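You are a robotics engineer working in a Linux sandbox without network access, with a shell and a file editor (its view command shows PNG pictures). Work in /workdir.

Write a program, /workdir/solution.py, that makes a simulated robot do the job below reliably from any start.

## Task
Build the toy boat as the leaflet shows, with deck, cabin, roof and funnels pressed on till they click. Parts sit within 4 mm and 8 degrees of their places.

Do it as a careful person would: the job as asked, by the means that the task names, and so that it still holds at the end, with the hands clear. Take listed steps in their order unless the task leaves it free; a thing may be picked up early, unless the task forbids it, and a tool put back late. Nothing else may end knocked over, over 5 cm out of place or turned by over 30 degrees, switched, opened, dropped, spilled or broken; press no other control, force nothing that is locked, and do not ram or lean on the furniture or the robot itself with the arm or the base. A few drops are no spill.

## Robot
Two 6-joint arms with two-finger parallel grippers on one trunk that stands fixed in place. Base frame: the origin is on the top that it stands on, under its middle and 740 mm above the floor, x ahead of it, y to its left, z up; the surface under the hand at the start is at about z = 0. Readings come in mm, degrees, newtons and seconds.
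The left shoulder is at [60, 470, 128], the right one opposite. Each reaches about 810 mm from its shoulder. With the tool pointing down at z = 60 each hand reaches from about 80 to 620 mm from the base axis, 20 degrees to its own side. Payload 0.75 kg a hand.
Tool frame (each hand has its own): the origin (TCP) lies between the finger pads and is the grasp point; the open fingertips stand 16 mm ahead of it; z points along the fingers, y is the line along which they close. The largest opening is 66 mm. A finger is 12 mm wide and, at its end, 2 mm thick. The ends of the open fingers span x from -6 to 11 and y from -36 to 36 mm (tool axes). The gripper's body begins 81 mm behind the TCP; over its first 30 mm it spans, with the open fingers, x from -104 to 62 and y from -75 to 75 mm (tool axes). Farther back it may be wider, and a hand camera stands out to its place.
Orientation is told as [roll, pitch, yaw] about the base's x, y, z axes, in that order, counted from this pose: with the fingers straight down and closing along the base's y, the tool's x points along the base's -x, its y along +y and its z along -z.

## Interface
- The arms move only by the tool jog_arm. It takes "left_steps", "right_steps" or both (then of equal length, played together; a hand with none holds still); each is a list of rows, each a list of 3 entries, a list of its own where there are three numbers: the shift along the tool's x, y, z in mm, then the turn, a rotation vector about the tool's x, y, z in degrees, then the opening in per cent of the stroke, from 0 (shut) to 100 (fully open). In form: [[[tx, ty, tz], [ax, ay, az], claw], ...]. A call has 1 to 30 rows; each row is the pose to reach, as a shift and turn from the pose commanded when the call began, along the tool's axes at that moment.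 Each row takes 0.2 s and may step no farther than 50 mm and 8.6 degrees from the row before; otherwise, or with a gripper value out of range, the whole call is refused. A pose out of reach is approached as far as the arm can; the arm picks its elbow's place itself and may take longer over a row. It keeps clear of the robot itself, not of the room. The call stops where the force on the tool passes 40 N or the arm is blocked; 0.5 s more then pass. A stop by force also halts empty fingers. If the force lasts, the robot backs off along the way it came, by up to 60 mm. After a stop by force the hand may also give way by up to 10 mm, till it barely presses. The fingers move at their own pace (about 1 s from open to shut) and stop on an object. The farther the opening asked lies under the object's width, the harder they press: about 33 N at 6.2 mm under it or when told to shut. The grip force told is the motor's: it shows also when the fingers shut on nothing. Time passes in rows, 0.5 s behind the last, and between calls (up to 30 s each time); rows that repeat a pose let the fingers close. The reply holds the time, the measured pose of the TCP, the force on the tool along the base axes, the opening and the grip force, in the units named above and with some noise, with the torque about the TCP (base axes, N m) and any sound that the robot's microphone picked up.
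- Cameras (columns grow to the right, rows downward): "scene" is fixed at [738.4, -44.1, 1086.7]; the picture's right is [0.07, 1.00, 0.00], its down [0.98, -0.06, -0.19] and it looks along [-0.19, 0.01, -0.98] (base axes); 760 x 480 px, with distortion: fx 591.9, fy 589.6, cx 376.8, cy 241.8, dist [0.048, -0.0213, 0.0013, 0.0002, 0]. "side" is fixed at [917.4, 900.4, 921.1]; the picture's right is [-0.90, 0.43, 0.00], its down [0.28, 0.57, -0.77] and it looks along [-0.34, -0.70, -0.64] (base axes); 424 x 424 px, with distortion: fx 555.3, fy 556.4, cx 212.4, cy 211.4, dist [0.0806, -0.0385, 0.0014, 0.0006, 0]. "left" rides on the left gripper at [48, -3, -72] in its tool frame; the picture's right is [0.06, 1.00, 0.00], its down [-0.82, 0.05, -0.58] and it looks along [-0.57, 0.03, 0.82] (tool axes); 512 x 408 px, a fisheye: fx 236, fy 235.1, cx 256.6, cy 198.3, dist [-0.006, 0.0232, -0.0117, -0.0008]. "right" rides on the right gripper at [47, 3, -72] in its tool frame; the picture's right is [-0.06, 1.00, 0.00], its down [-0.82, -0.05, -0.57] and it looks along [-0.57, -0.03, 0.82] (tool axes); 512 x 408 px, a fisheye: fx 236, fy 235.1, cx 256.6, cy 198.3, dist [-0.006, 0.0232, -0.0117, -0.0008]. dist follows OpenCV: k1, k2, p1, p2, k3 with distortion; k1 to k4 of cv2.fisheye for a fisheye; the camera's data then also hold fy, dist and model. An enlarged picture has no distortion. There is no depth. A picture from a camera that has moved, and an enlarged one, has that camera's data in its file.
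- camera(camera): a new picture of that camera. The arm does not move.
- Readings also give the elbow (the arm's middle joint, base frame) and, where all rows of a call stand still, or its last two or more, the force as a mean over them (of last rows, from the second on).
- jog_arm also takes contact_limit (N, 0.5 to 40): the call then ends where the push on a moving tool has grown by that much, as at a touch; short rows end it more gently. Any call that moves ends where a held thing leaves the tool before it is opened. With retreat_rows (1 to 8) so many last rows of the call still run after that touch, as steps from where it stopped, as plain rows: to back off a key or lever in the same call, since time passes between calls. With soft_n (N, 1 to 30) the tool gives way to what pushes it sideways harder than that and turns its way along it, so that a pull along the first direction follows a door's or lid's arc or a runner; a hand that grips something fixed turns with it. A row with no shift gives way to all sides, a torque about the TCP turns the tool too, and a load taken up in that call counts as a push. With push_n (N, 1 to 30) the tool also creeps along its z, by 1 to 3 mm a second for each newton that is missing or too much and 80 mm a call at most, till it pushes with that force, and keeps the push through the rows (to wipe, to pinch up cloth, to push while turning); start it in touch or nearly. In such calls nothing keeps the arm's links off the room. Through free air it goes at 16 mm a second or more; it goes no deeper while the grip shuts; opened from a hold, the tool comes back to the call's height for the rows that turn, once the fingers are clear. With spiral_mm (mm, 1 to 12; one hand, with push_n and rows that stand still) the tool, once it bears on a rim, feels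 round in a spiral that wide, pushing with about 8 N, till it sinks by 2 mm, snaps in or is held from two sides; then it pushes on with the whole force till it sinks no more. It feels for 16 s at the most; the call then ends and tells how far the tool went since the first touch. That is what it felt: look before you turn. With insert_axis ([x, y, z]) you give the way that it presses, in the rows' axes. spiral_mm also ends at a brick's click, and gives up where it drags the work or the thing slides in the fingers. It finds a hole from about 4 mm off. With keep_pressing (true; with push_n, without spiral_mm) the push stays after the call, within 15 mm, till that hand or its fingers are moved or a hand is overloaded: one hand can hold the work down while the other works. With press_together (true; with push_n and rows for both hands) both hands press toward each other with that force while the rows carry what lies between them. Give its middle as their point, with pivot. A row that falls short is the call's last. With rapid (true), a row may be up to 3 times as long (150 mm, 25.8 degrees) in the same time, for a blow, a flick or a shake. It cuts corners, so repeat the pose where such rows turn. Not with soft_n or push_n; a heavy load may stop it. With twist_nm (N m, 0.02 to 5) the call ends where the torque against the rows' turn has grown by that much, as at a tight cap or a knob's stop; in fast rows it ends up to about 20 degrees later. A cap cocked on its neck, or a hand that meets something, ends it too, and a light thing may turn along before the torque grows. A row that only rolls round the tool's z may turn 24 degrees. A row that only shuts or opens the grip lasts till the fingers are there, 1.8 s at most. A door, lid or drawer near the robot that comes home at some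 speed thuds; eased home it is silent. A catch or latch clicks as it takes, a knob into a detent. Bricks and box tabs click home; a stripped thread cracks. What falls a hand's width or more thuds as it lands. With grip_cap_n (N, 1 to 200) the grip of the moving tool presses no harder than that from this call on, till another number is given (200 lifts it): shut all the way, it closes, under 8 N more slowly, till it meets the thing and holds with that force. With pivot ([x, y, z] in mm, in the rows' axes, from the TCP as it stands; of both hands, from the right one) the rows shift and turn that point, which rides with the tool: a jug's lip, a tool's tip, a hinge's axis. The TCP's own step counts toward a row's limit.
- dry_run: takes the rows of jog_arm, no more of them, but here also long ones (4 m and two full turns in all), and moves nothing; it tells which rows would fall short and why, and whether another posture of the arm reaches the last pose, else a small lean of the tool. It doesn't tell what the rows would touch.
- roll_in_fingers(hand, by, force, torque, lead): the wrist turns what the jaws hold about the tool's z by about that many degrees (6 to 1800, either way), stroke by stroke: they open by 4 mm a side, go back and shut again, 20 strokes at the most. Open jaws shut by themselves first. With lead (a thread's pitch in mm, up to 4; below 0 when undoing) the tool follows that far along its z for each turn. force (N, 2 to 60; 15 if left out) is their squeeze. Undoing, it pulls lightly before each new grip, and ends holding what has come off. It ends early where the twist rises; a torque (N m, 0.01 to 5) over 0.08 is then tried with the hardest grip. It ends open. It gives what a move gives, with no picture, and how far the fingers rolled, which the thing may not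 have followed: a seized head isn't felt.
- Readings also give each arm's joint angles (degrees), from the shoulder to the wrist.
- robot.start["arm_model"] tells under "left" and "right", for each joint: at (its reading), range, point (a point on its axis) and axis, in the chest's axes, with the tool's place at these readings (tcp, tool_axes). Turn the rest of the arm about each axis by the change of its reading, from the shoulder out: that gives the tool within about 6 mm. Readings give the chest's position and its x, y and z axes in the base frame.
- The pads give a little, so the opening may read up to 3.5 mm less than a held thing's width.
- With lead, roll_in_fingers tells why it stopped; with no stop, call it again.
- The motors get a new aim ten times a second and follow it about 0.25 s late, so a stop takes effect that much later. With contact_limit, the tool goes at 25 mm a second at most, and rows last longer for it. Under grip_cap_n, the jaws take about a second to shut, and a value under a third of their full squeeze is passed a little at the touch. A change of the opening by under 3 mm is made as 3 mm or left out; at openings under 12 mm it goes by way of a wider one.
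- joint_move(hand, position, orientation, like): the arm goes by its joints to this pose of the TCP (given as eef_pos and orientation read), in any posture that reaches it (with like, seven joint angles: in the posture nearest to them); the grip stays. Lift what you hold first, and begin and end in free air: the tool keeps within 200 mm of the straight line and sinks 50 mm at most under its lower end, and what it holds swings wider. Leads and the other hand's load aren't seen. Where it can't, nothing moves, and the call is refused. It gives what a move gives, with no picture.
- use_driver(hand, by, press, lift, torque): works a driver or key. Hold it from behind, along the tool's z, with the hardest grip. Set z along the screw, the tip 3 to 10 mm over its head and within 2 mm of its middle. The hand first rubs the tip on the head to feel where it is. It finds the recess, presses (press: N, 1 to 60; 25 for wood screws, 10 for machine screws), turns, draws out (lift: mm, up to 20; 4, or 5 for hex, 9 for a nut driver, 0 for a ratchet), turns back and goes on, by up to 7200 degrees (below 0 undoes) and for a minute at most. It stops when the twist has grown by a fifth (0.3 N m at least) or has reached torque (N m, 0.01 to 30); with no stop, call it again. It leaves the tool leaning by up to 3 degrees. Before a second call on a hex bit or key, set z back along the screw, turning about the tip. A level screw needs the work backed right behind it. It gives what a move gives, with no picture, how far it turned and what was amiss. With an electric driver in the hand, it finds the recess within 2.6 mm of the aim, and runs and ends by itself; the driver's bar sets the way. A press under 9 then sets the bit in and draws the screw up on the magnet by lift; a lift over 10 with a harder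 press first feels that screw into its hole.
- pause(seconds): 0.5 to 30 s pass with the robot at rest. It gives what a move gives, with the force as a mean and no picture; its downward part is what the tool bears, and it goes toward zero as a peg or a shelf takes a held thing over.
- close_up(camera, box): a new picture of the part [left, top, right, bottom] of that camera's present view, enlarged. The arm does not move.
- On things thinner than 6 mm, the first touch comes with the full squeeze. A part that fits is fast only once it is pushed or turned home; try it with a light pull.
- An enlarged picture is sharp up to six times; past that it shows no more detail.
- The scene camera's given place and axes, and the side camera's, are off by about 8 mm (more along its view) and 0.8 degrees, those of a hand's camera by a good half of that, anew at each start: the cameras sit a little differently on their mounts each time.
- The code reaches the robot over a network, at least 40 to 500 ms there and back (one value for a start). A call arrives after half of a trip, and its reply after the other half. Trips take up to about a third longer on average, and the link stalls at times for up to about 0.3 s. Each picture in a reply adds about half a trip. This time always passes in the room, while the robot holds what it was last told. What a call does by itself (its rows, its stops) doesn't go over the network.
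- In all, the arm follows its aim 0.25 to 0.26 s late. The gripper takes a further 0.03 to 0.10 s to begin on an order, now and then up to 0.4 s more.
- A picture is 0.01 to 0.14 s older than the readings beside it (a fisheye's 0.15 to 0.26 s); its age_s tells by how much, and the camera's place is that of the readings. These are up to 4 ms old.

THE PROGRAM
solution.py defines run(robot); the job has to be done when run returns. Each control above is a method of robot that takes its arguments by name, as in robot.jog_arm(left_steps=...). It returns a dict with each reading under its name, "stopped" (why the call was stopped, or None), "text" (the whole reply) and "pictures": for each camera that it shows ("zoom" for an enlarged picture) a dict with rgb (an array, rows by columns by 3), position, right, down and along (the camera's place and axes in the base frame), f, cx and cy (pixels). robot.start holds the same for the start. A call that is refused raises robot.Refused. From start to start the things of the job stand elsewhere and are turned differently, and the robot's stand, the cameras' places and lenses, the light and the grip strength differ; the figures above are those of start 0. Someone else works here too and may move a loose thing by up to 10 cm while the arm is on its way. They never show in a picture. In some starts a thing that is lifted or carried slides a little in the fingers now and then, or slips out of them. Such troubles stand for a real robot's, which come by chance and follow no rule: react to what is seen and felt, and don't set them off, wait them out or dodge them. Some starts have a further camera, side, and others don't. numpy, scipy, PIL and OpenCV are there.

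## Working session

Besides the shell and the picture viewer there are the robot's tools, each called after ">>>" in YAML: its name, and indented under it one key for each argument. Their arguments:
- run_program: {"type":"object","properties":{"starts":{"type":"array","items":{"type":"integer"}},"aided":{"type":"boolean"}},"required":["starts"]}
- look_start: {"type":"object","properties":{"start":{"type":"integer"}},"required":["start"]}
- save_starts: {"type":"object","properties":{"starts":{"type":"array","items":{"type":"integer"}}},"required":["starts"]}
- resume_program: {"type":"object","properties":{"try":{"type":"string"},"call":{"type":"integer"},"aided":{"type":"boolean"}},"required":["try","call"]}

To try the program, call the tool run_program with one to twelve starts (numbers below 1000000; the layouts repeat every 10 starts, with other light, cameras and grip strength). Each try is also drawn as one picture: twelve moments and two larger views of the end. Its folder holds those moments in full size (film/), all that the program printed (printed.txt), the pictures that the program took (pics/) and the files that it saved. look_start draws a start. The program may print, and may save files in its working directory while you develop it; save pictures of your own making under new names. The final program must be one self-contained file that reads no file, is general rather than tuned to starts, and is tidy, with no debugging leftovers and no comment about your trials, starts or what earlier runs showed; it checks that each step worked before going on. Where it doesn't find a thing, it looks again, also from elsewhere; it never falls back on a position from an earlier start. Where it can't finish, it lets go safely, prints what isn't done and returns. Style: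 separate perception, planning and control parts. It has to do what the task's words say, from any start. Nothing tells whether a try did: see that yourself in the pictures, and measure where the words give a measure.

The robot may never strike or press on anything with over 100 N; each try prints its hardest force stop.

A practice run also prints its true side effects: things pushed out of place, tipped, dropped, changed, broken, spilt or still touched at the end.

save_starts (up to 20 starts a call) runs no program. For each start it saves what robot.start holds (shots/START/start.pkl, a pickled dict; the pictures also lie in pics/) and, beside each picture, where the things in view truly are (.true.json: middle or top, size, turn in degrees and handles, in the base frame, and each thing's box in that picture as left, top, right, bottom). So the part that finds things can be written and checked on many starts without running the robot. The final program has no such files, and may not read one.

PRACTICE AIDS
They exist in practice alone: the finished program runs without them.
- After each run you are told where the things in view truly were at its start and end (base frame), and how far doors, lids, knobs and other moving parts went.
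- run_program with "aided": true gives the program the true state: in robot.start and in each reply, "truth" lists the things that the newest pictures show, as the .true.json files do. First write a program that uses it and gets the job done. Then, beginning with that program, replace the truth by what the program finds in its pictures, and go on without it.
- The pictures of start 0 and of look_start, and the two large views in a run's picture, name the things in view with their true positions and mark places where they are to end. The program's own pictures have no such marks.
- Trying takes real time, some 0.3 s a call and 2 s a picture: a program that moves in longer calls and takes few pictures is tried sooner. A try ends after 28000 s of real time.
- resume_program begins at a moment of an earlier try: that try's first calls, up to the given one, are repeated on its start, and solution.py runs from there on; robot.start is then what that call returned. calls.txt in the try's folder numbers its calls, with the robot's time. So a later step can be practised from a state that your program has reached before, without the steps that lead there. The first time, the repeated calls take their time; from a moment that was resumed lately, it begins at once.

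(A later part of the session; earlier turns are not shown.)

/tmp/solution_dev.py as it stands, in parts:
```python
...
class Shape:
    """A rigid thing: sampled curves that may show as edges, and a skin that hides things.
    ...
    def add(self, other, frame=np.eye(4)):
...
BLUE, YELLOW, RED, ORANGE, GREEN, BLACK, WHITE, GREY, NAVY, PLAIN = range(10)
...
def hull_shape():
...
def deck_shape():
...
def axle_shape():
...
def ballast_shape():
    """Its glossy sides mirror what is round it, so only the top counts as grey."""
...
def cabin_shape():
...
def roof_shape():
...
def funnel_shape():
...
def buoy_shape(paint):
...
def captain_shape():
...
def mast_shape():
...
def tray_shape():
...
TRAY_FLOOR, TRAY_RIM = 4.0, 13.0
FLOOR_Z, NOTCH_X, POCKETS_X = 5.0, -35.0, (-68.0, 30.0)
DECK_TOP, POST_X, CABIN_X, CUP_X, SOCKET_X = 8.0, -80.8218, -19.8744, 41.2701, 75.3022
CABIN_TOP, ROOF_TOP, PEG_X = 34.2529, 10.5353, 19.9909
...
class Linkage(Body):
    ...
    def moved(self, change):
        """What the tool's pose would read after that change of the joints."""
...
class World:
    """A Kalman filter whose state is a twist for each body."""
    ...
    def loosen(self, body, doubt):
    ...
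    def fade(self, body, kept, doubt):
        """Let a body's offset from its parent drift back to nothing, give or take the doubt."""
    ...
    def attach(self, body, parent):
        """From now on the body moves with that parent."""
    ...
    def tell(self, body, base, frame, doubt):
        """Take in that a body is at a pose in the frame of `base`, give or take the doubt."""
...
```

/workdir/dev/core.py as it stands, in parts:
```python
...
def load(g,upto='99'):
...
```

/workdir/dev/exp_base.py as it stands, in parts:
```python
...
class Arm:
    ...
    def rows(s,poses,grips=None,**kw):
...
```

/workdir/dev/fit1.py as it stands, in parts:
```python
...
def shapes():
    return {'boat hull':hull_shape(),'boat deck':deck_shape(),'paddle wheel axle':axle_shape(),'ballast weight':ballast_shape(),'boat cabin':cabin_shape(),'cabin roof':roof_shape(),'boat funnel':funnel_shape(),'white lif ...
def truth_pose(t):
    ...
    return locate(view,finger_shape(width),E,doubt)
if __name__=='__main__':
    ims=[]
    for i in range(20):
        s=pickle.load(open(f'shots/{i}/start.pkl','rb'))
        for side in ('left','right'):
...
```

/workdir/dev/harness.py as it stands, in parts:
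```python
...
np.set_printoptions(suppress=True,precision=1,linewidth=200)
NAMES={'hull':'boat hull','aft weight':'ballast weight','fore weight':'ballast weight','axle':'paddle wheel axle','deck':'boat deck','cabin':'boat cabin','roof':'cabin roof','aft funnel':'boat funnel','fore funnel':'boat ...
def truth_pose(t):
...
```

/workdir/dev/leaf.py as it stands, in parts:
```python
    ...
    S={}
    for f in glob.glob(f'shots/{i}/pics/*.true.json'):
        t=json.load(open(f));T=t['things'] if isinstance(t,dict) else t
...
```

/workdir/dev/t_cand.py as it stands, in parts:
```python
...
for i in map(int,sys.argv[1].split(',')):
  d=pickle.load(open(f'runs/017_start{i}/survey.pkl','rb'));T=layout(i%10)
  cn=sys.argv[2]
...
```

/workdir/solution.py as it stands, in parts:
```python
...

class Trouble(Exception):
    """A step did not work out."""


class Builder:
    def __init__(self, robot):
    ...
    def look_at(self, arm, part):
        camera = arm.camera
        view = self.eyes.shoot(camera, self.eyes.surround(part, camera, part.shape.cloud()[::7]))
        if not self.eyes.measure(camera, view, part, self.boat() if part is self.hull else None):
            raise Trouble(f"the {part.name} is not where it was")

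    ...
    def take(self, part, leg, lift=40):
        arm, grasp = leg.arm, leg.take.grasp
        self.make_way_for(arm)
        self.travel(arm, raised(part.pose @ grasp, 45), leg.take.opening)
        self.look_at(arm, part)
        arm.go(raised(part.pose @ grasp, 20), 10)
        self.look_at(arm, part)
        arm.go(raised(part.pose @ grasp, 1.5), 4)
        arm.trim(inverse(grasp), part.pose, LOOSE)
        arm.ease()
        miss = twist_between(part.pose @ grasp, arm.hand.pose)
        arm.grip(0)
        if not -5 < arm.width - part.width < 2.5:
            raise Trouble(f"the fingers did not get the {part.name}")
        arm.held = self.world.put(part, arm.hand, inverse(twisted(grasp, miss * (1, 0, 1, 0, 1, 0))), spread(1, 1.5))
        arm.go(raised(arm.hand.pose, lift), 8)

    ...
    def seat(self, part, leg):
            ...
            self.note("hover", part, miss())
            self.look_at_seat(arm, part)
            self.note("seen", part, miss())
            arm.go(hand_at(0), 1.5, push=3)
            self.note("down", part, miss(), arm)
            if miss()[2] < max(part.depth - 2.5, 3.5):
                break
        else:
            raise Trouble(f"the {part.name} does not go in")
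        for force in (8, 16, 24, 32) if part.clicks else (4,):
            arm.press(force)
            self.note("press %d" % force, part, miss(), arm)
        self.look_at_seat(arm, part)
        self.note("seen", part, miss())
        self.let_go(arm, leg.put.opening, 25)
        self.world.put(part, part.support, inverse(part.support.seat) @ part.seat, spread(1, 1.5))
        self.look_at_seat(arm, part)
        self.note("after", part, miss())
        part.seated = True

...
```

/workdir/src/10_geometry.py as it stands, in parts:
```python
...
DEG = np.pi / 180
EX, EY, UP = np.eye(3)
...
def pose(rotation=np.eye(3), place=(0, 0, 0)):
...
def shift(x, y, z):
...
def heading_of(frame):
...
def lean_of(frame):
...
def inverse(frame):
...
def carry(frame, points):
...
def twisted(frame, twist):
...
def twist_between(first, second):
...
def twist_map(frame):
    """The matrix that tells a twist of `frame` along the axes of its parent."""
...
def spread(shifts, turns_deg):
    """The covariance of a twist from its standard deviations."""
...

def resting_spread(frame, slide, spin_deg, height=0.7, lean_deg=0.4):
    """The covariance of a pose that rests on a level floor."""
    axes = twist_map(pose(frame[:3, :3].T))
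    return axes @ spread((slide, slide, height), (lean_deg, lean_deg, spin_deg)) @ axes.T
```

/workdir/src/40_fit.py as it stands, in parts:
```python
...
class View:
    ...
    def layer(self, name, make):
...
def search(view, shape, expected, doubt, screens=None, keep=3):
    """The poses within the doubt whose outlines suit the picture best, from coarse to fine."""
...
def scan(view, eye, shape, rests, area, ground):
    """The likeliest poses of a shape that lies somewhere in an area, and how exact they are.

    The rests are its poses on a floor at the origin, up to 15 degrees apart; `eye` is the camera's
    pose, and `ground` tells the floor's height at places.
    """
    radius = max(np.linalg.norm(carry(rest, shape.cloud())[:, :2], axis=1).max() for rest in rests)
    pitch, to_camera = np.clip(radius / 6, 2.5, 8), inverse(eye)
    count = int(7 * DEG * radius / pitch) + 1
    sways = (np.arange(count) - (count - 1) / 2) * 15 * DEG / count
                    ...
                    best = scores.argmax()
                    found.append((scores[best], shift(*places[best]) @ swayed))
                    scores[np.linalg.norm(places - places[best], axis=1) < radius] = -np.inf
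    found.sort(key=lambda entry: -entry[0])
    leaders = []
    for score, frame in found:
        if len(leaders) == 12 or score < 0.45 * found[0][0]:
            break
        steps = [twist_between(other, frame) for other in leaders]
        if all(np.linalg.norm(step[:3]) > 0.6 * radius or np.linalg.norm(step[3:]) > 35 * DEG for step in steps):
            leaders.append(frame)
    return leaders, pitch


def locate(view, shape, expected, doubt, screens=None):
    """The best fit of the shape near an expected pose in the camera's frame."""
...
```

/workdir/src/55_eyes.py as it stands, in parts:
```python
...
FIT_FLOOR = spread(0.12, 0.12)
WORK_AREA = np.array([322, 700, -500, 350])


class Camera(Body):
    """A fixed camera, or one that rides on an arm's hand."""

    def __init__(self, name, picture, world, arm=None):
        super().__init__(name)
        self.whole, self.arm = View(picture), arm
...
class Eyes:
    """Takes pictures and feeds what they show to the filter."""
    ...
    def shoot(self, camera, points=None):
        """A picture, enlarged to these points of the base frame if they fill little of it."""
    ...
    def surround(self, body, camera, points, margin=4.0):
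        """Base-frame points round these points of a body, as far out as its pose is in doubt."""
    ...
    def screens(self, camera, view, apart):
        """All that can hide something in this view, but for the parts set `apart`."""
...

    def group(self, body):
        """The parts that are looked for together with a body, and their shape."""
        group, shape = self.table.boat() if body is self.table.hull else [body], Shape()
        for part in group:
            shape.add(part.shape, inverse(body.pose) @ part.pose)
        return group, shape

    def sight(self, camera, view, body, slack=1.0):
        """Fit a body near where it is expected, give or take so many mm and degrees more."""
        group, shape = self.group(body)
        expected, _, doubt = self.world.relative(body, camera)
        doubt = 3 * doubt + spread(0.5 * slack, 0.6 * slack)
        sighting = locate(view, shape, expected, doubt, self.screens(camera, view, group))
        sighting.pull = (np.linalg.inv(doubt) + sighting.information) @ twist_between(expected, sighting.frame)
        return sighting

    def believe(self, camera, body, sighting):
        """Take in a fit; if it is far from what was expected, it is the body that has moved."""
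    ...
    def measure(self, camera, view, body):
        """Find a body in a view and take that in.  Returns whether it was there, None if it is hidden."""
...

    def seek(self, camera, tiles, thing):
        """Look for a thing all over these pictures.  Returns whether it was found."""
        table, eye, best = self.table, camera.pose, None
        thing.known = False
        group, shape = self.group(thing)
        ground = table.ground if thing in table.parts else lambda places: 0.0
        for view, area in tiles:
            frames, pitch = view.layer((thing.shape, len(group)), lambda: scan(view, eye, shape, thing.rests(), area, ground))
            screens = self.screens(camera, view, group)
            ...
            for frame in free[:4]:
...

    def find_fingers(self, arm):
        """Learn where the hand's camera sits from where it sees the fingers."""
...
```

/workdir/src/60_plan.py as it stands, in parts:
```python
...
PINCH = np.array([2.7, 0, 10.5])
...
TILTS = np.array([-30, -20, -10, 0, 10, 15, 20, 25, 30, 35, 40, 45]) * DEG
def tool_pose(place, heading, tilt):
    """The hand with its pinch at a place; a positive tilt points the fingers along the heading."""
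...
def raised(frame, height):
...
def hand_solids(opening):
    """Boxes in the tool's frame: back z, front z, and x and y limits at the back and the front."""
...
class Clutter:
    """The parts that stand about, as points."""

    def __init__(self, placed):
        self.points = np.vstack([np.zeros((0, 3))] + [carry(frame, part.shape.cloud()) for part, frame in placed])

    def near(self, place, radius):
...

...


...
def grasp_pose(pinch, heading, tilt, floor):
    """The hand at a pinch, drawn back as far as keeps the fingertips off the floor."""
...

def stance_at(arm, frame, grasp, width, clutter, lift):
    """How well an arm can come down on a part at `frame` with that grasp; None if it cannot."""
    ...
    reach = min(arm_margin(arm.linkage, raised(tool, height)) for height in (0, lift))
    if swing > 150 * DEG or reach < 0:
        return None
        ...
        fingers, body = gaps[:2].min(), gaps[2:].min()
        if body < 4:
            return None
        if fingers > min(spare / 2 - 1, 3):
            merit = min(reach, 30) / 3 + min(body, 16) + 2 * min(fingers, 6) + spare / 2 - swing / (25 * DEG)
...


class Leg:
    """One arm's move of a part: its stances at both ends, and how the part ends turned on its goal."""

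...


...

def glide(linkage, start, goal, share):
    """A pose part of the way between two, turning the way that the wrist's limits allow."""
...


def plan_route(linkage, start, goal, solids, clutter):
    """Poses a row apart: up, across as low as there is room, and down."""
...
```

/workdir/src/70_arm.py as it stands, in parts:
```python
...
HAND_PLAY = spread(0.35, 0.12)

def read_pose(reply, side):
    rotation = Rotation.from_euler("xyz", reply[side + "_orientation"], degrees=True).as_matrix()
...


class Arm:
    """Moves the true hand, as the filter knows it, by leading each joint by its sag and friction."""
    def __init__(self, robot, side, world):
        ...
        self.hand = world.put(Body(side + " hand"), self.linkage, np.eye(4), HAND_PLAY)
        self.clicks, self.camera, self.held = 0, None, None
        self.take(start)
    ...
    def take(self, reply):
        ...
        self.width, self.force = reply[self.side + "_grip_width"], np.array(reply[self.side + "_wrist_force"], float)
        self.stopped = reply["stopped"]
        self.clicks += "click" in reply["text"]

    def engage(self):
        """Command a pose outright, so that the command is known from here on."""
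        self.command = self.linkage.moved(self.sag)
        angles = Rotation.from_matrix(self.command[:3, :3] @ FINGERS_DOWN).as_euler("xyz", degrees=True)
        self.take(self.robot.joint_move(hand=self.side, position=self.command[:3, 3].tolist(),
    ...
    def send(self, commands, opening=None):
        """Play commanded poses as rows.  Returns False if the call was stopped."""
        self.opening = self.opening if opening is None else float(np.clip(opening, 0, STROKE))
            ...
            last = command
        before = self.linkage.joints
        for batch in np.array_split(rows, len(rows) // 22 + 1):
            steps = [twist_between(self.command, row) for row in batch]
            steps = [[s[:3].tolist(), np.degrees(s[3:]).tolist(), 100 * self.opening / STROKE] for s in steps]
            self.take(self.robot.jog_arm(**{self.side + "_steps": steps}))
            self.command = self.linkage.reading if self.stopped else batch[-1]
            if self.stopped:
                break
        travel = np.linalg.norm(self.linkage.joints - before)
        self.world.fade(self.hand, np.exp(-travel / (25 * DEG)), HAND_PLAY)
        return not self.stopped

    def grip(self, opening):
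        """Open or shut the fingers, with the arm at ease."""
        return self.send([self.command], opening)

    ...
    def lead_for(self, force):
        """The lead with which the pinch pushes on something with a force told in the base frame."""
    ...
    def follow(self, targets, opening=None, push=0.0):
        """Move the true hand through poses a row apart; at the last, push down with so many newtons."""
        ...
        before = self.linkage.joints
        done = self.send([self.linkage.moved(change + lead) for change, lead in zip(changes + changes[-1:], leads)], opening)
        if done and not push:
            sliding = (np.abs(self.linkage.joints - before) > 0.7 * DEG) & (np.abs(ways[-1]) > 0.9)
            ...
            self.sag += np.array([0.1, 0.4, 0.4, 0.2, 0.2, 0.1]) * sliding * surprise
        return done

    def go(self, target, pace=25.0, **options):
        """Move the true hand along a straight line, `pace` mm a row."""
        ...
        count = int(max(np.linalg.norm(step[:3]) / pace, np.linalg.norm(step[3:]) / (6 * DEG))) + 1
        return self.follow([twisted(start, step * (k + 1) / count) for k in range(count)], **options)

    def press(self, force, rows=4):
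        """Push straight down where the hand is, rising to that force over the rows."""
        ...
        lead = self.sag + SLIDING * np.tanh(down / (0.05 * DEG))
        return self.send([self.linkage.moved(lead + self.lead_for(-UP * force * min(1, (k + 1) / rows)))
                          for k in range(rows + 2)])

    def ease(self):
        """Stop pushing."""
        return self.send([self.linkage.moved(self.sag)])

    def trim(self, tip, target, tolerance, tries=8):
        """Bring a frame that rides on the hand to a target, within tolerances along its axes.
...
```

```bash
cd /workdir && cp -r src /tmp/src_bak1 && python - <<'E'
import re
def sub(f,a,b,n=1):
    s=open(f).read();assert s.count(a)>=1,(f,a);open(f,'w').write(s.replace(a,b))
# ---- geometry
sub('src/10_geometry.py','** 2)\n\n\n\ndef resting','** 2)\n\n\ndef resting')
# ---- scan returns scores
sub('src/40_fit.py','''        steps = [twist_between(other, frame) for other in leaders]
        if all(np.linalg.norm(step[:3]) > 0.6 * radius or np.linalg.norm(step[3:]) > 35 * DEG for step in steps):
            leaders.append(frame)
    return leaders, pitch''','''        steps = [twist_between(other, frame) for _, other, _ in leaders]
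        if all(np.linalg.norm(step[:3]) > 0.6 * radius or np.linalg.norm(step[3:]) > 35 * DEG for step in steps):
            leaders.append((score, frame, resting_spread(frame, pitch, 6, 2.5, 1)))
    return leaders''')
sub('src/40_fit.py','"""The likeliest poses of a shape that lies somewhere in an area, and how exact they are.','"""The likeliest poses of a shape that lies somewhere in an area, each with its score and doubt.')
E
cat > src/52_kit.py <<'E'


# ======================================================================================
# The kit, as the leaflet shows it
# ======================================================================================

DECK_Z, ROOF_Z, FUNNEL_Z = 36.6, 79.5, 89.8
ANY_WAY = np.arange(24) * 15 * DEG
CROSSWISE = np.array([0, np.pi])


class Thing(Body):
    """A body with a shape.  `period` is the turn after which it looks the same, 0 if it is round."""

    def __init__(self, name, shape, period):
        super().__init__(name)
        self.shape, self.period, self.known, self.riders = shape, period, False, []
        self.foot = shape.skin[..., 2].min()

    def cloud(self):
        """Points on it and on what is fitted to it."""
        return np.vstack([self.shape.cloud()] + [carry(part.seat, part.shape.cloud()) for part in self.riders])

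    def rests(self):
        """Its poses on a floor at the origin, a few degrees apart."""
        return [upright((0, 0, -self.foot), heading) for heading in ANY_WAY[ANY_WAY < max(self.period - 1e-6, 1e-6)]]

    def covers(self, places):
        """Which places lie within its outline as seen from above."""
        ring = cv2.convexHull(carry(self.pose, self.shape.cloud())[:, :2].astype(np.float32))[:, 0]
        outward = (np.roll(ring, -1, axis=0) - ring)[:, ::-1] * (1, -1)
        return (np.asarray(places)[..., :2] @ outward.T <= (ring * outward).sum(1)).all(-1)


class Part(Thing):
    """A part, its seat in the hull's frame, and how it is held and put on.

    pinches: points between the fingertips; width and headings: the fingers' gap and directions
    depth: how far it sinks from the first touch to its seat; clicks: whether it is pressed on
    turns: the turns about its upright axis with which it may sit on its seat
    """

    def __init__(self, name, shape, support, seat, period, pinches, width, headings, depth, clicks=False):
        super().__init__(name, shape, period)
        self.support, self.seat = support, shift(seat[0], 0, seat[1])
        self.pinches, self.width, self.headings = np.array(pinches, float), width, headings
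        self.turns = np.arange(0, 2 * np.pi - 1e-6, period) if period else ANY_WAY
        self.depth, self.clicks, self.seated, self.home = depth, clicks, False, None

    def target(self):
        """Where its seat is now."""
        return self.support.pose @ inverse(self.support.seat) @ self.seat

    def miss(self):
        """How far it is from its seat, as a twist."""
        return twist_between(self.target(), self.pose)


def make_kit():
    """The hull, and then the other parts in the order of the leaflet's steps."""
    half, whole, top = np.pi, 2 * np.pi, DECK_Z + DECK_TOP
    ballast, funnel = ballast_shape(), funnel_shape()
    hull = Part("hull", hull_shape(), None, (0, 0), whole, [(0, 33, 33), (0, -33, 33)], 4, CROSSWISE, 0)
    weights = [Part(name, ballast, hull, (x, FLOOR_Z), half, [(0, 0, 15)], 16, CROSSWISE, 7)
               for name, x in zip(("aft weight", "fore weight"), POCKETS_X)]
    axle = Part("axle", axle_shape(), hull, (NOTCH_X, 29), half, [(0, 0, 0)], 12, CROSSWISE, 14)
    axle.seat = axle.seat @ upright((0, 0, 0), np.pi / 2)
    deck = Part("deck", deck_shape(), hull, (0, DECK_Z), whole, [(-10, 0, 16.5)], 29.5, CROSSWISE, 4, True)
    cabin = Part("cabin", cabin_shape(), deck, (CABIN_X, top), half, [(0, 0, 21)], 40, CROSSWISE, 13, True)
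    roof = Part("roof", roof_shape(), cabin, (CABIN_X, ROOF_Z), half, [(0, 0, 6)], 50, CROSSWISE, 4.5, True)
    funnels = [Part(name, funnel, roof, (CABIN_X + x, FUNNEL_Z), 0, [(0, 0, 20)], 21, ANY_WAY, 11.5, True)
               for name, x in (("aft funnel", -PEG_X), ("fore funnel", PEG_X))]
    buoys = [Part(name, buoy_shape(paint), deck, (POST_X, top + z), 0, [(0, 0, 5.5)], 32.5, ANY_WAY, 27 - z)
             for name, paint, z in (("orange buoy", ORANGE, 0), ("white buoy", WHITE, 10))]
    captain = Part("captain", captain_shape(), deck, (CUP_X, top), 0, [(0, 0, 17)], 17.7, ANY_WAY, 8.5)
    captain.turns = np.zeros(1)
    mast = Part("mast", mast_shape(), deck, (SOCKET_X, top), 0, [(0, 0, 55)], 18.6, ANY_WAY, 15.5)
    return [hull, *weights, axle, deck, cabin, roof, *funnels, *buoys, captain, mast]


class Table:
    """The trays and the parts."""

    def __init__(self):
        tray = tray_shape()
        tray.points = tray.cloud()[tray.cloud()[:, 2] > TRAY_RIM - 1]
        self.trays, self.parts = [Thing("tray", tray, np.pi) for _ in range(2)], make_kit()
        self.hull, self.deck = self.parts[0], self.named("deck")

    def named(self, name):
        return next(part for part in self.parts if part.name == name)

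    def loose(self):
        """The hull and the parts that are not on it yet."""
        return [part for part in self.parts if not part.seated]

    def mark(self, part, seated):
        """Note whether a part is on the boat, which is held by the topmost part that can bear it."""
        hull, part.seated = self.hull, seated
        hull.riders = [rider for rider in self.parts if rider.seated]
        if seated and part.clicks and part.period:
            hull.pinches, hull.width = carry(part.seat, part.pinches), part.width

    def standing(self, apart=None):
        """The things whose places are known, but for one, with their poses."""
        return [(thing, thing.pose) for thing in self.trays + self.loose() if thing.known and thing is not apart]

    def ground(self, places):
        """The height of what a loose part would lie on at these places."""
        height = np.zeros(np.shape(places)[:-1])
        for thing, level in [(tray, TRAY_FLOOR) for tray in self.trays] + [(self.hull, FLOOR_Z)]:
            if thing.known:
                height[thing.covers(places)] = DECK_Z + DECK_TOP if thing is self.hull and self.deck.seated else level
        return height

    def taken(self, thing, place):
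        """Whether something else stands at this place and leaves no room there for the thing."""
        floors = [self.hull] + [self.deck] * self.deck.seated
        rivals = self.trays if thing in self.trays else [part for part in self.parts if part not in floors]
        return any(rival.known and rival.pose[2, 3] < 120 and rival.covers(place) for rival in rivals)

    def square_heading(self, place):
        """The heading of a round part that stands as it was packed: square to its tray, face outward."""
        trays = [tray for tray in self.trays if tray.known and tray.covers(place)]
        return heading_of(trays[0].pose) % np.pi if trays else np.pi / 2
E
python - <<'E'
s=open('/workdir/src/55_eyes.py').read()
a=s.index('    def group(self, body):');b=s.index('    def sight(')
s=s[:a]+'''    def group(self, thing):
        """The parts that are looked for together with a thing, and their shape."""
        group, shape = [thing] + thing.riders, Shape()
        for part in group:
            shape.add(part.shape, inverse(thing.pose) @ part.pose)
        return group, shape

'''+s[b:]
a=s.index('    def seek(');b=s.index('    def find_fingers(')
s=s[:a]+'''    def look_at(self, camera, part):
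        """Measure a part in a new picture.  Returns whether it was there."""
        return self.measure(camera, self.shoot(camera, self.surround(part, camera, part.cloud()[::7])), part)

    def look_at_seat(self, camera, part, margin=14):
        """Measure a part and the boat round its seat in one picture.  Returns whether each was there."""
        cloud, hull = part.cloud()[::7], self.table.hull
        seat = carry(inverse(part.support.seat) @ part.seat, cloud)
        view = self.shoot(camera, np.vstack([self.surround(part, camera, cloud), self.surround(part.support, camera, seat, margin)]))
        seen = self.measure(camera, view, part), self.measure(camera, view, hull) is not False
        if all(seen) and part.support is not hull:
            self.measure(camera, view, part.support)
        return seen

    def confirm(self, camera, tiles, thing):
        """Whether a thing still is about where it was, as far as these pictures tell."""
        view = min(tiles, key=lambda tile: abs(tile[1][2:].mean() - thing.pose[1, 3]))[0]
        sighting = self.sight(camera, view, thing, 3.0)
        return sighting.share < 0.35 or merit_of(sighting) > FAIR

    def seek(self, camera, tiles, thing):
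        """Look for a thing all over these pictures.  Returns whether it was found."""
        table, eye = self.table, camera.pose
        thing.known, (group, shape) = False, self.group(thing)
        ground = (lambda places: 0.0) if thing in table.trays else table.ground
        options = [(*option, view) for view, area in tiles for option in
                   view.layer((thing.shape, len(group)), lambda: scan(view, eye, shape, thing.rests(), area, ground))]
        options = sorted((option for option in options if not table.taken(thing, option[1][:3, 3])), key=lambda o: -o[0])
        merit, best = FAIR, None
        for _, frame, doubt, view in options[:8]:
            sighting = locate(view, shape, inverse(eye) @ frame, doubt, self.screens(camera, view, group))
            if thing in table.trays:
                sighting.colour = 0.7 * sighting.match
            if merit_of(sighting) > merit:
                merit, best = merit_of(sighting), (sighting, frame)
            if merit > PLAIN_TO_SEE:
                break
        if best:
            self.adopt(camera, thing, *best)
        return thing.known

    def adopt(self, camera, thing, sighting, rest):
        """Start a thing's estimate from a sighting of it that lies as in `rest`."""
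        seen = camera.pose @ sighting.frame
        if not thing.period and lean_of(rest) < 10 * DEG:
            heading = heading_of(thing.pose) if thing.slot else self.table.square_heading(seen[:3, 3])
            spin = upright((0, 0, 0), heading - heading_of(seen))
            seen, rest, sighting.frame = seen @ spin, rest @ spin, sighting.frame @ spin
            sighting.information = twist_map(spin).T @ sighting.information @ twist_map(spin)
        frame = upright((0, 0, 0), heading_of(seen @ inverse(rest))) @ rest
        frame[:2, 3] = seen[:2, 3]
        self.world.put(thing, None, frame, resting_spread(frame, 40, 20))
        sighting.pull = sighting.information @ twist_between(inverse(camera.pose) @ frame, sighting.frame)
        self.believe(camera, thing, sighting)
        thing.known = True

'''+s[b:]
s=s.replace('''WORK_AREA = np.array([322, 700, -500, 350])
''','''WORK_AREA = np.array([322, 700, -500, 350])
FAIR, PLAIN_TO_SEE = 1.05, 1.55


def merit_of(sighting):
    """How sure it is that a sighting shows the thing, from its edges and its colour."""
    return sighting.match + sighting.colour if sighting.match > 0.64 and sighting.share > 0.35 else 0.0
''')
s=s.replace('''    def sight(self, camera, view, body, slack=1.0):
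        """Fit a body near where it is expected, give or take so many mm and degrees more."""''','''    def sight(self, camera, view, body, slack=1.0):
        """Fit a body near where it is expected; the slack widens the search."""''')
open('/workdir/src/55_eyes.py','w').write(s)

s=open('/workdir/src/60_plan.py').read()
s=s.replace("[carry(frame, part.shape.cloud()) for part, frame in placed]","[carry(frame, thing.cloud()) for thing, frame in placed]")
s=s.replace('"""The parts that stand about, as points."""','"""The things that stand about, as points."""')
s=s.replace("def stance_at(arm, frame, grasp, width, clutter, lift):","def stance_at(arm, frame, grasp, width, clutter, lift, leeway=0.0):")
s=s.replace("if swing > 150 * DEG or reach < 0:","if swing > (150 + 3 * leeway) * DEG or reach < -2 * leeway:")
s=s.replace("        if body < 4:\n","        if body < 4 - leeway:\n").replace("if fingers > min(spare / 2 - 1, 3):","if fingers > min(spare / 2 - 1, 3) - leeway / 2:")
a=s.index('class Leg:');b=s.index('def glide(')
s=s[:a]+'''def clutter_round(part, frame, others):
    return Clutter(others + [(part, frame)]).near(frame[:3, 3], 260)


def plan_leg(arms, part, start, goal, others, turns, others_later=None):
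    """The arm and the stance with which to take a part at `start` for `goal`, or None.

    `others` lists the other things with their poses; the part may end with any of the `turns`.
    """
    ends = clutter_round(part, start, others), clutter_round(part, goal, others_later or others)
    step, best, most = 2 * np.pi / len(part.headings), None, -np.inf
    for arm in arms:
        for pinch in part.pinches:
            for tilt in TILTS:
                grasps = [grasp_pose(pinch, heading, tilt, part.foot) for heading in part.headings]
                puts = [stance_at(arm, goal, grasp, part.width, ends[1], part.depth + 20) for grasp in grasps]
                takes = [stance_at(arm, start, grasp, part.width, ends[0], 45) for grasp in grasps] if any(puts) else []
                for k, take in enumerate(takes):
                    for angle in turns if take else []:
                        put = puts[(k + round(angle / step)) % len(puts)]
                        merit = put and take.merit + put.merit - abs(tilt - 8 * DEG) / (3 * DEG)
                        if put and merit > most:
                            best, most = (arm, take), merit
    return best


def plan_put(arm, goal, others, turns):
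    """The turn on its goal and the stance with which to put down the part that an arm holds, or None."""
    part = arm.held
    clutter = clutter_round(part, goal, others)
    options = [(spin, stance_at(arm, goal, spin @ inverse(part.local), part.width, clutter, part.depth + 20, 3.0))
               for spin in (upright((0, 0, 0), angle) for angle in turns)]
    return max((option for option in options if option[1]), key=lambda option: option[1].merit, default=None)


def free_spots(part, arms, others):
    """Poses for a part on the bare table with room round them, the handiest for these arms first."""
    places = np.mgrid[345:620:10, -260:150:10, 0:1].reshape(3, -1).T.astype(float)
    frames = [upright((0, 0, -part.foot), heading_of(part.pose))]
    radius = np.linalg.norm(part.cloud()[:, :2], axis=1).max()
    room = np.full(len(places), 30.0)
    for thing, frame in others:
        ring = cv2.convexHull(carry(frame, thing.cloud())[:, :2].astype(np.float32))
        room = np.minimum(room, [-cv2.pointPolygonTest(ring, place[:2], True) - radius for place in places])
    cost = np.max([np.linalg.norm(places - arm.linkage.shoulder, axis=1) for arm in arms], axis=0) - 3 * room
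    cost[room < 8] = np.inf
    for _ in range(16):
        best = cost.argmin()
        if np.isinf(cost[best]):
            return
        yield shift(*places[best]) @ frames[0]
        cost[np.linalg.norm(places - places[best], axis=1) < 25] = np.inf


'''+s[b:]
s=s.replace("    frames = [upright((0, 0, -part.foot), heading_of(part.pose))]\n","    rest = upright((0, 0, -part.foot), heading_of(part.pose))\n").replace("@ frames[0]","@ rest")
open('/workdir/src/60_plan.py','w').write(s)

s=open('/workdir/src/70_arm.py').read()
s=s.replace('''def read_pose(''','''class Trouble(Exception):
    """A step did not work out."""


def read_pose(''')
s=s.replace('''self.clicks, self.camera, self.held = 0, None, None''','''self.clicks, self.camera, self.held, self.adrift = 0, None, None, True''')
s=s.replace('''        self.stopped = reply["stopped"]
        self.clicks += "click" in reply["text"]
''','''        self.clicks += any(sound in str(reply.get("heard")) for sound in ("snap", "click"))
''')
s=s.replace('''        self.command = self.linkage.moved(self.sag)
''','''        self.command, self.adrift = self.linkage.moved(self.sag), False
''')
s=s.replace('"""Play commanded poses as rows.  Returns False if the call was stopped."""','"""Play commanded poses as rows."""')
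s=s.replace('''        before = self.linkage.joints
        for batch in''','''        for batch in''')
s=s.replace('''            self.take(self.robot.jog_arm(**{self.side + "_steps": steps}))
            self.command = self.linkage.reading if self.stopped else batch[-1]
            if self.stopped:
                break
        travel = np.linalg.norm(self.linkage.joints - before)
        self.world.fade(self.hand, np.exp(-travel / (25 * DEG)), HAND_PLAY)
        return not self.stopped
''','''            before, reply = self.linkage.joints, self.robot.jog_arm(**{self.side + "_steps": steps})
            self.take(reply)
            self.world.fade(self.hand, np.exp(-np.linalg.norm(self.linkage.joints - before) / (25 * DEG)), HAND_PLAY)
            self.command = self.linkage.reading if reply["stopped"] else batch[-1]
            if reply["stopped"]:
                self.adrift = True
                raise Trouble(f"the {self.side} arm was {reply['stopped'].split(';')[0]}")
            if self.held and self.width < self.held.width - 6:
                raise Trouble(f"the {self.held.name} has slipped")
''')
s=s.replace("        return self.send([self.command], opening)","        self.send([self.command], opening)")
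s=s.replace("        done = self.send([self.linkage.moved(change","        self.send([self.linkage.moved(change").replace("        if done and not push:","        if not (push or self.adrift):").replace("        return done\n","")
s=s.replace("        return self.follow([twisted","        self.follow([twisted").replace("""        return self.send([self.linkage.moved(lead + self.lead_for(-UP * force * min(1, (k + 1) / rows)))
                          for k in range(rows + 2)])""","""        self.send([self.linkage.moved(lead + self.lead_for(-UP * force * min(1, (k + 1) / rows))) for k in range(rows + 2)])""").replace("        return self.send([self.linkage.moved(self.sag)])","        self.send([self.linkage.moved(self.sag)])")
s=s.replace("tolerance, tries=8)","tolerance, tries=3)")
s=s.replace('''    def go(self, target''','''    def rise(self, height):
        self.go(raised(self.hand.pose, height), 8)

    def go(self, target''')
open('/workdir/src/70_arm.py','w').write(s)
E
cat > src/80_build.py <<'E'


# ======================================================================================
# Control: taking parts and putting them down
# ======================================================================================

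TAKING = np.r_[1.3, 1.3, 1.4, np.array([2.5, 2.5, 2.5]) * DEG]
AIMING = np.r_[0.6, 0.6, 3.0, np.array([1.5, 1.5, 0.8]) * DEG]
SITTING = np.r_[3.0, 3.0, 2.5, np.array([6, 6, 6]) * DEG]
HARDEST_PRESS = 33.0


class Hands:
    """What an arm does with one part.  Each step is checked, and raises Trouble if it fails."""

    def __init__(self, world, table, eyes):
        self.world, self.table, self.eyes = world, table, eyes

    def travel(self, arm, goal, opening=None):
        solids = hand_solids(max(arm.width, opening or 0))
        if arm.held:
            corners = carry(arm.held.local, arm.held.cloud())
            (x0, y0, z0), (x1, y1, z1) = corners.min(0), corners.max(0)
            solids = np.vstack([solids, [z0, z1] + [x0, x1, y0, y1] * 2])
        arm.follow(plan_route(arm.linkage, arm.hand.pose, goal, solids, Clutter(self.table.standing(arm.held))), opening)
        if arm.held:
            self.world.loosen(arm.held, spread(1, 2))

    def park(self, arm):
        """Take the hand to its own side, out of the other arm's way and the fixed cameras' view."""
        side = np.sign(arm.linkage.shoulder[1])
        goal = tool_pose((350, 550 * side, 190), 15 * DEG * side, 0)
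        if np.linalg.norm(arm.hand.pose[:3, 3] - goal[:3, 3]) > 30:
            self.travel(arm, goal)
        if arm.adrift:
            arm.engage()

    def look_at(self, arm, part):
        if not self.eyes.look_at(arm.camera, part):
            part.known = False
            raise Trouble(f"the {part.name} is not where it was")

    def look_at_seat(self, arm, part, margin=14):
        for thing, seen in zip((part, self.table.hull), self.eyes.look_at_seat(arm.camera, part, margin)):
            if not seen:
                thing.known = False
                raise Trouble(f"the {thing.name} is not where it was")

    def take(self, arm, part, stance):
        grasp = stance.grasp
        over = carry(part.pose, part.cloud())[:, 2].max() - carry(part.pose @ grasp, PINCH)[2] + 32
        self.world.loosen(part, resting_spread(part.pose, 2, 2, 0.3, 0.3))
        self.travel(arm, raised(part.pose @ grasp, over), stance.opening)
        self.look_at(arm, part)
        for height in (over - 8, 16):
            arm.go(raised(part.pose @ grasp, height), 10)
            self.look_at(arm, part)
        arm.go(raised(part.pose @ grasp, 1.0), 4)
        arm.trim(inverse(grasp), part.pose, TAKING)
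        arm.ease()
        miss = twist_between(part.pose @ grasp, arm.hand.pose)
        arm.grip(0)
        if not max(0.5, part.width - 5) < arm.width < part.width + 2.5:
            arm.grip(stance.opening)
            raise Trouble(f"the fingers did not get the {part.name}")
        if part.home is None:
            part.home = part.pose
        arm.held = self.world.put(part, arm.hand, inverse(twisted(grasp, miss * (1, 0, 1, 0, 1, 0))), spread(1, 1.5))
        arm.rise(5 if part is self.table.hull else 30)

    def let_go(self, arm, opening):
        arm.ease()
        part, arm.held = arm.held, None
        self.world.attach(part, None)
        arm.grip(opening)
        arm.rise(25)

    def set_down(self, arm, goal, stance):
        part = arm.held
        self.travel(arm, raised(goal, 8) @ inverse(part.local))
        self.look_at(arm, part)
        arm.go(raised(goal, -1) @ inverse(part.local), 2, push=2)
        self.let_go(arm, stance.opening)
        frame = upright(np.r_[part.pose[:2, 3], goal[2, 3]], heading_of(part.pose))
        self.world.put(part, None, frame, resting_spread(frame, 2, 2))
        self.look_at(arm, part)

    def seat(self, arm, stance):
        """Put the part that the arm holds on its seat, let go, and see that it sits."""
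        part, clicks = arm.held, arm.clicks
        self.travel(arm, raised(part.target(), part.depth + 25) @ inverse(part.local))
        self.look_at_seat(arm, part, 80)
        if not any(self.lower(arm, part) for _ in range(4)):
            raise Trouble(f"the {part.name} does not go in")
        for force in (10, 17, 23, 28) if part.clicks else ():
            if arm.clicks == clicks and arm.force[2] < HARDEST_PRESS:
                arm.press(force)
                self.note("press %d" % force, part, arm)
        if part.clicks and arm.clicks == clicks:
            raise Trouble(f"the {part.name} does not click")
        self.let_go(arm, stance.opening)
        self.world.put(part, part.support, inverse(part.support.seat) @ part.seat, spread(1, 1.5))
        self.world.loosen(part, spread(0.5, 0.5))
        seen = self.eyes.look_at_seat(arm.camera, part)[0]
        self.note("after", part, arm)
        if not part.clicks and not (seen and (np.abs(part.miss()) < SITTING).all()):
            self.world.attach(part, None)
            part.known = bool(seen)
            raise Trouble(f"the {part.name} does not sit right")
        self.table.mark(part, True)

    def lower(self, arm, part):
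        """Aim the part at its seat from just above, and lower it.  Returns whether it went in."""
        arm.go(raised(part.target(), part.depth + 4) @ inverse(part.local), 4)
        self.world.loosen(part, spread(0.3, 0.6))
        self.look_at_seat(arm, part)
        arm.trim(part.local, raised(part.target(), part.depth + 3.5), AIMING)
        self.note("hover", part, arm)
        arm.go(part.target() @ inverse(part.local), 1.5, push=3)
        self.world.loosen(part, spread(0.5, 1))
        self.note("down", part, arm)
        self.look_at_seat(arm, part)
        self.note("seen", part, arm)
        miss = part.miss()
        return miss[2] < (2.9 if part.clicks else 2.2) and np.hypot(*miss[:2]) < 3.5

    def note(self, *what):
        pass
E
cat > src/90_job.py <<'E'


# ======================================================================================
# The job: what to do next, and what to do when a step fails
# ======================================================================================

BERTH = upright((400, -30, 0), 125 * DEG)
TRIES_A_STEP = 8


class Job:
    """Builds the boat at a berth where both arms reach it."""

    def __init__(self, robot):
        self.world, self.table = World(), Table()
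        self.arms = [Arm(robot, side, self.world) for side in ("right", "left")]
        self.eyes = Eyes(robot, self.world, self.arms, self.table)
        self.hands = Hands(self.world, self.table, self.eyes)
        self.berthed = False

    def start_up(self):
        for arm in self.arms:
            arm.engage()
            self.hands.park(arm)
            for opening in (50, 20):
                arm.grip(opening)
                self.eyes.find_fingers(arm)

    def build(self):
        """Go through the leaflet's steps; after a trouble, take stock and go on from what is there."""
        troubles = 0
        while len(self.table.loose()) > 1:
            left = len(self.table.loose())
            try:
                self.clear_hands()
                self.take_stock()
                self.advance()
            except Trouble as trouble:
                print("Trouble:", trouble)
                troubles += 1
                if troubles == TRIES_A_STEP:
                    return
            if len(self.table.loose()) < left:
                troubles = 0

    def clear_hands(self):
        """See what the hands still hold, and park them."""
        for arm in self.arms:
            part = arm.held
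            if part and arm.width < min(part.width / 2, 2):
                self.world.attach(part, None)
                arm.held, part.known = None, False
            if arm.hand.pose[2, 3] < 150:
                arm.rise(20)
            self.hands.park(arm)

    def take_stock(self):
        """Check that each loose thing is where it was, and search for those that are not."""
        table, eyes = self.table, self.eyes
        things = [part for part in table.loose() if part not in [arm.held for arm in self.arms]]
        things.sort(key=lambda part: -np.prod(np.ptp(part.shape.cloud(), axis=0)[:2]))
        tiles = eyes.tiles(eyes.fixed[0])
        for thing in things:
            thing.known = thing.known and eyes.confirm(eyes.fixed[0], tiles, thing)
        for camera in eyes.fixed:
            missing = [thing for thing in table.trays + things if not thing.known]
            if missing and camera is not eyes.fixed[0]:
                tiles = eyes.tiles(camera)
            for thing in missing:
                eyes.seek(camera, tiles, thing)

    def advance(self):
        """Make the next move that brings the boat on."""
        table = self.table
        hull, waiting = table.hull, table.loose()[1:]
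        for part in (hull, waiting[0]):
            if not part.known:
                raise Trouble(f"the {part.name} is not to be found")
        if not self.berthed:
            far = next((part for part in waiting if part.known and not self.leg_to_berth(part, part.pose)), None)
            if far:
                return self.relay(far)
            self.move(hull, BERTH, self.arms)
            self.berthed = True
        else:
            self.fit(waiting[0])

    def at_berth(self, part):
        """The things that stand about when it is this part's turn at the berth."""
        parts = self.table.parts
        boat = parts[:parts.index(part)]
        return [(thing, frame) for thing, frame in self.table.standing(part) if thing not in boat] + [
            (thing, BERTH @ thing.seat) for thing in boat]

    def leg_to_berth(self, part, start):
        others = self.at_berth(part)
        return plan_leg(self.arms, part, start, BERTH @ part.seat, others, part.turns)

    def relay(self, part):
        """Bring a part that no arm could take to its seat nearer to the arm that reaches the seat."""
        now, later = self.table.standing(part), self.at_berth(part)
        seat = BERTH @ part.seat
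        for taker in self.arms:
            if not plan_leg([taker], part, seat, seat, later, part.turns):
                continue
            for spot in free_spots(part, [taker], now + later):
                if self.leg_to_berth(part, spot) and self.move(part, spot, self.arms):
                    return
            giver = [arm for arm in self.arms if arm is not taker]
            for spot in free_spots(part, self.arms, now):
                if plan_leg([taker], part, spot, spot, now, part.turns) and self.move(part, spot, giver):
                    return
        raise Trouble(f"no arm can bring the {part.name} to its seat")

    def move(self, part, goal, arms):
        """Move a part to a pose on the table.  Returns False if none of the arms can."""
        others = self.table.standing(part)
        leg = plan_leg(arms, part, part.pose, goal, others, part.turns)
        if leg:
            arm, stance = leg
            self.hands.take(arm, part, stance)
            put = plan_put(arm, goal, others, part.turns)
            if put is None:
                raise Trouble(f"the {part.name} cannot be put down as it is held")
            self.hands.set_down(arm, goal @ put[0], put[1])
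        return bool(leg)

    def fit(self, part):
        """Take a part, unless it is held already, and put it on its seat."""
        others = self.table.standing(part)
        if not any(arm.held is part for arm in self.arms):
            leg = plan_leg(self.arms, part, part.pose, part.target(), others, part.turns)
            if leg is None:
                return self.relay(part)
            self.hands.take(leg[0], part, leg[1])
        arm = next(arm for arm in self.arms if arm.held is part)
        put = plan_put(arm, part.target(), others, part.turns)
        if put is None:
            raise Trouble(f"the {part.name} cannot be put on as it is held")
        part.seat = part.seat @ put[0]
        self.hands.seat(arm, put[1])


def run(robot):
    job = Job(robot)
    job.start_up()
    job.build()
    job.clear_hands()
    print("Not done:", [part.name for part in job.table.loose()[1:]])
E
cat > dev/t_plan.py <<'E'
from fit1 import *
import glob
core.load(globals(),'99')
NAMES={'hull':'boat hull','aft weight':'ballast weight','fore weight':'ballast weight','axle':'paddle wheel axle','deck':'boat deck','cabin':'boat cabin','roof':'cabin roof','aft funnel':'boat funnel','fore funnel':'boat funnel','orange buoy':'orange lifebuoy','white buoy':'white lifebuoy','captain':'toy captain','mast':'boat mast'}
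def layout(i):
    S=[]
    files=[json.load(open(f))['things'] for f in glob.glob(f'shots/{i}/pics/*.true.json')+glob.glob(f'shots/{i+10}/pics/*.true.json')]
    files+=[v[2] for v in pickle.load(open(f'runs/017_start{i}/survey.pkl','rb')).values()]
    for t in files:
        for x in t:
            if 'centre' in x and not any(x['name']==y['name'] and np.linalg.norm(np.subtract(x['centre'],y['centre']))<3 for y in S): S.append(x)
    return S
class Fake:
    def __init__(s,i): s.start=pickle.load(open(f'shots/{i}/start.pkl','rb'))
def setup(i):
    J=Job(Fake(i));S=layout(i)
    for p in J.table.trays+J.table.parts:
        t=next((t for t in S if NAMES.get(p.name,'tray') in t['name']),None)
        if t is None: print('no',p.name);continue
        S.remove(t);J.world.put(p,None,truth_pose(t),spread(1,1));p.known=True
    return J
def describe(arm,frame,grasp,merit=0):
    a=frame@grasp;h=np.arctan2(-a[0,1],a[1,1])/DEG
    return '%s t%d h%d m%.0f'%(arm.side[0],np.arctan2(a[:3,2]@np.cross(a[:3,1],UP),-a[2,2])/DEG,h,merit)
class FakeHands:
    def __init__(s,J): s.J=J;s.out=[]
    def park(s,arm): pass
    def take(s,arm,part,st):
        s.out.append(part.name[:8]+':'+describe(arm,part.pose,st.grasp,st.merit));arm.held=s.J.world.put(part,arm.hand,inverse(st.grasp),spread(1,1))
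    def set_down(s,arm,goal,st):
        s.out[-1]+='>(%d,%d) m%.0f'%(*goal[:2,3],st.merit);s.J.world.put(arm.held,None,goal,spread(1,1));arm.held=None
    def seat(s,arm,st):
        p=arm.held;s.out[-1]+='>m%.0f'%st.merit;s.J.world.put(p,p.support,inverse(p.support.seat)@p.seat,spread(1,1));arm.held=None;s.J.table.mark(p,True)
if __name__=='__main__':
  for i in map(int,sys.argv[1].split(',')):
    J=setup(i);J.hands=FakeHands(J);J.take_stock=J.clear_hands=lambda:None;t0=time.time();J.build()
    print(i,' | '.join(J.hands.out),'%.1fs'%(time.time()-t0),flush=True)
E
(timeout 560 python dev/t_plan.py 0,1,2,3,4 > /tmp/a.txt 2>&1 & timeout 560 python dev/t_plan.py 5,6,7,8,9 > /tmp/b.txt 2>&1; wait; cat /tmp/a.txt /tmp/b.txt)
```

```text
0 orange b:l t25 h-23 m43>(375,0) m32 | orange b:r t10 h97 m43>(345,-200) m45 | white bu:l t29 h-23 m45>(375,0) m34 | white bu:r t10 h97 m43>(345,-260) m45 | hull:r t10 h85 m43>(400,-30) m42 | aft weig:r t10 h-5 m44>m33 | fore wei:r t10 h-5 m44>m32 | axle:r t10 h-5 m44>m37 | deck:r t-10 h-5 m44>m40 | cabin:l t40 h-83 m42>m40 | roof:l t35 h-83 m43>m41 | aft funn:l t35 h-53 m44>m36 | fore fun:l t29 h6 m41>m45 | orange b:r t14 h37 m45>m32 | white bu:r t10 h37 m45>m41 | captain:l t25 h-113 m41>m40 | mast:l t10 h-38 m45>m45 471.5s
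5 orange b:l t29 h-89 m42>(345,0) m21 | orange b:r t20 h135 m40>(345,-260) m45 | white bu:l t29 h-29 m45>(345,0) m21 | white bu:r t19 h135 m40>(345,-190) m45 | hull:r t10 h111 m42>(400,-30) m42 | aft weig:r t9 h-6 m44>m33 | fore wei:r t9 h-6 m44>m32 | axle:r t9 h-6 m44>m37 | deck:r t-9 h-6 m44>m40 | cabin:l t40 h-89 m39>m40 | roof:l t35 h-89 m42>m41 | aft funn:l t35 h-59 m44>m36 | fore fun:l t25 h0 m42>m42 | orange b:r t14 h31 m45>m32 | white bu:r t9 h45 m45>m41 | captain:l t25 h-119 m41>m40 | mast:l t10 h-29 m45>m45 450.6s
```

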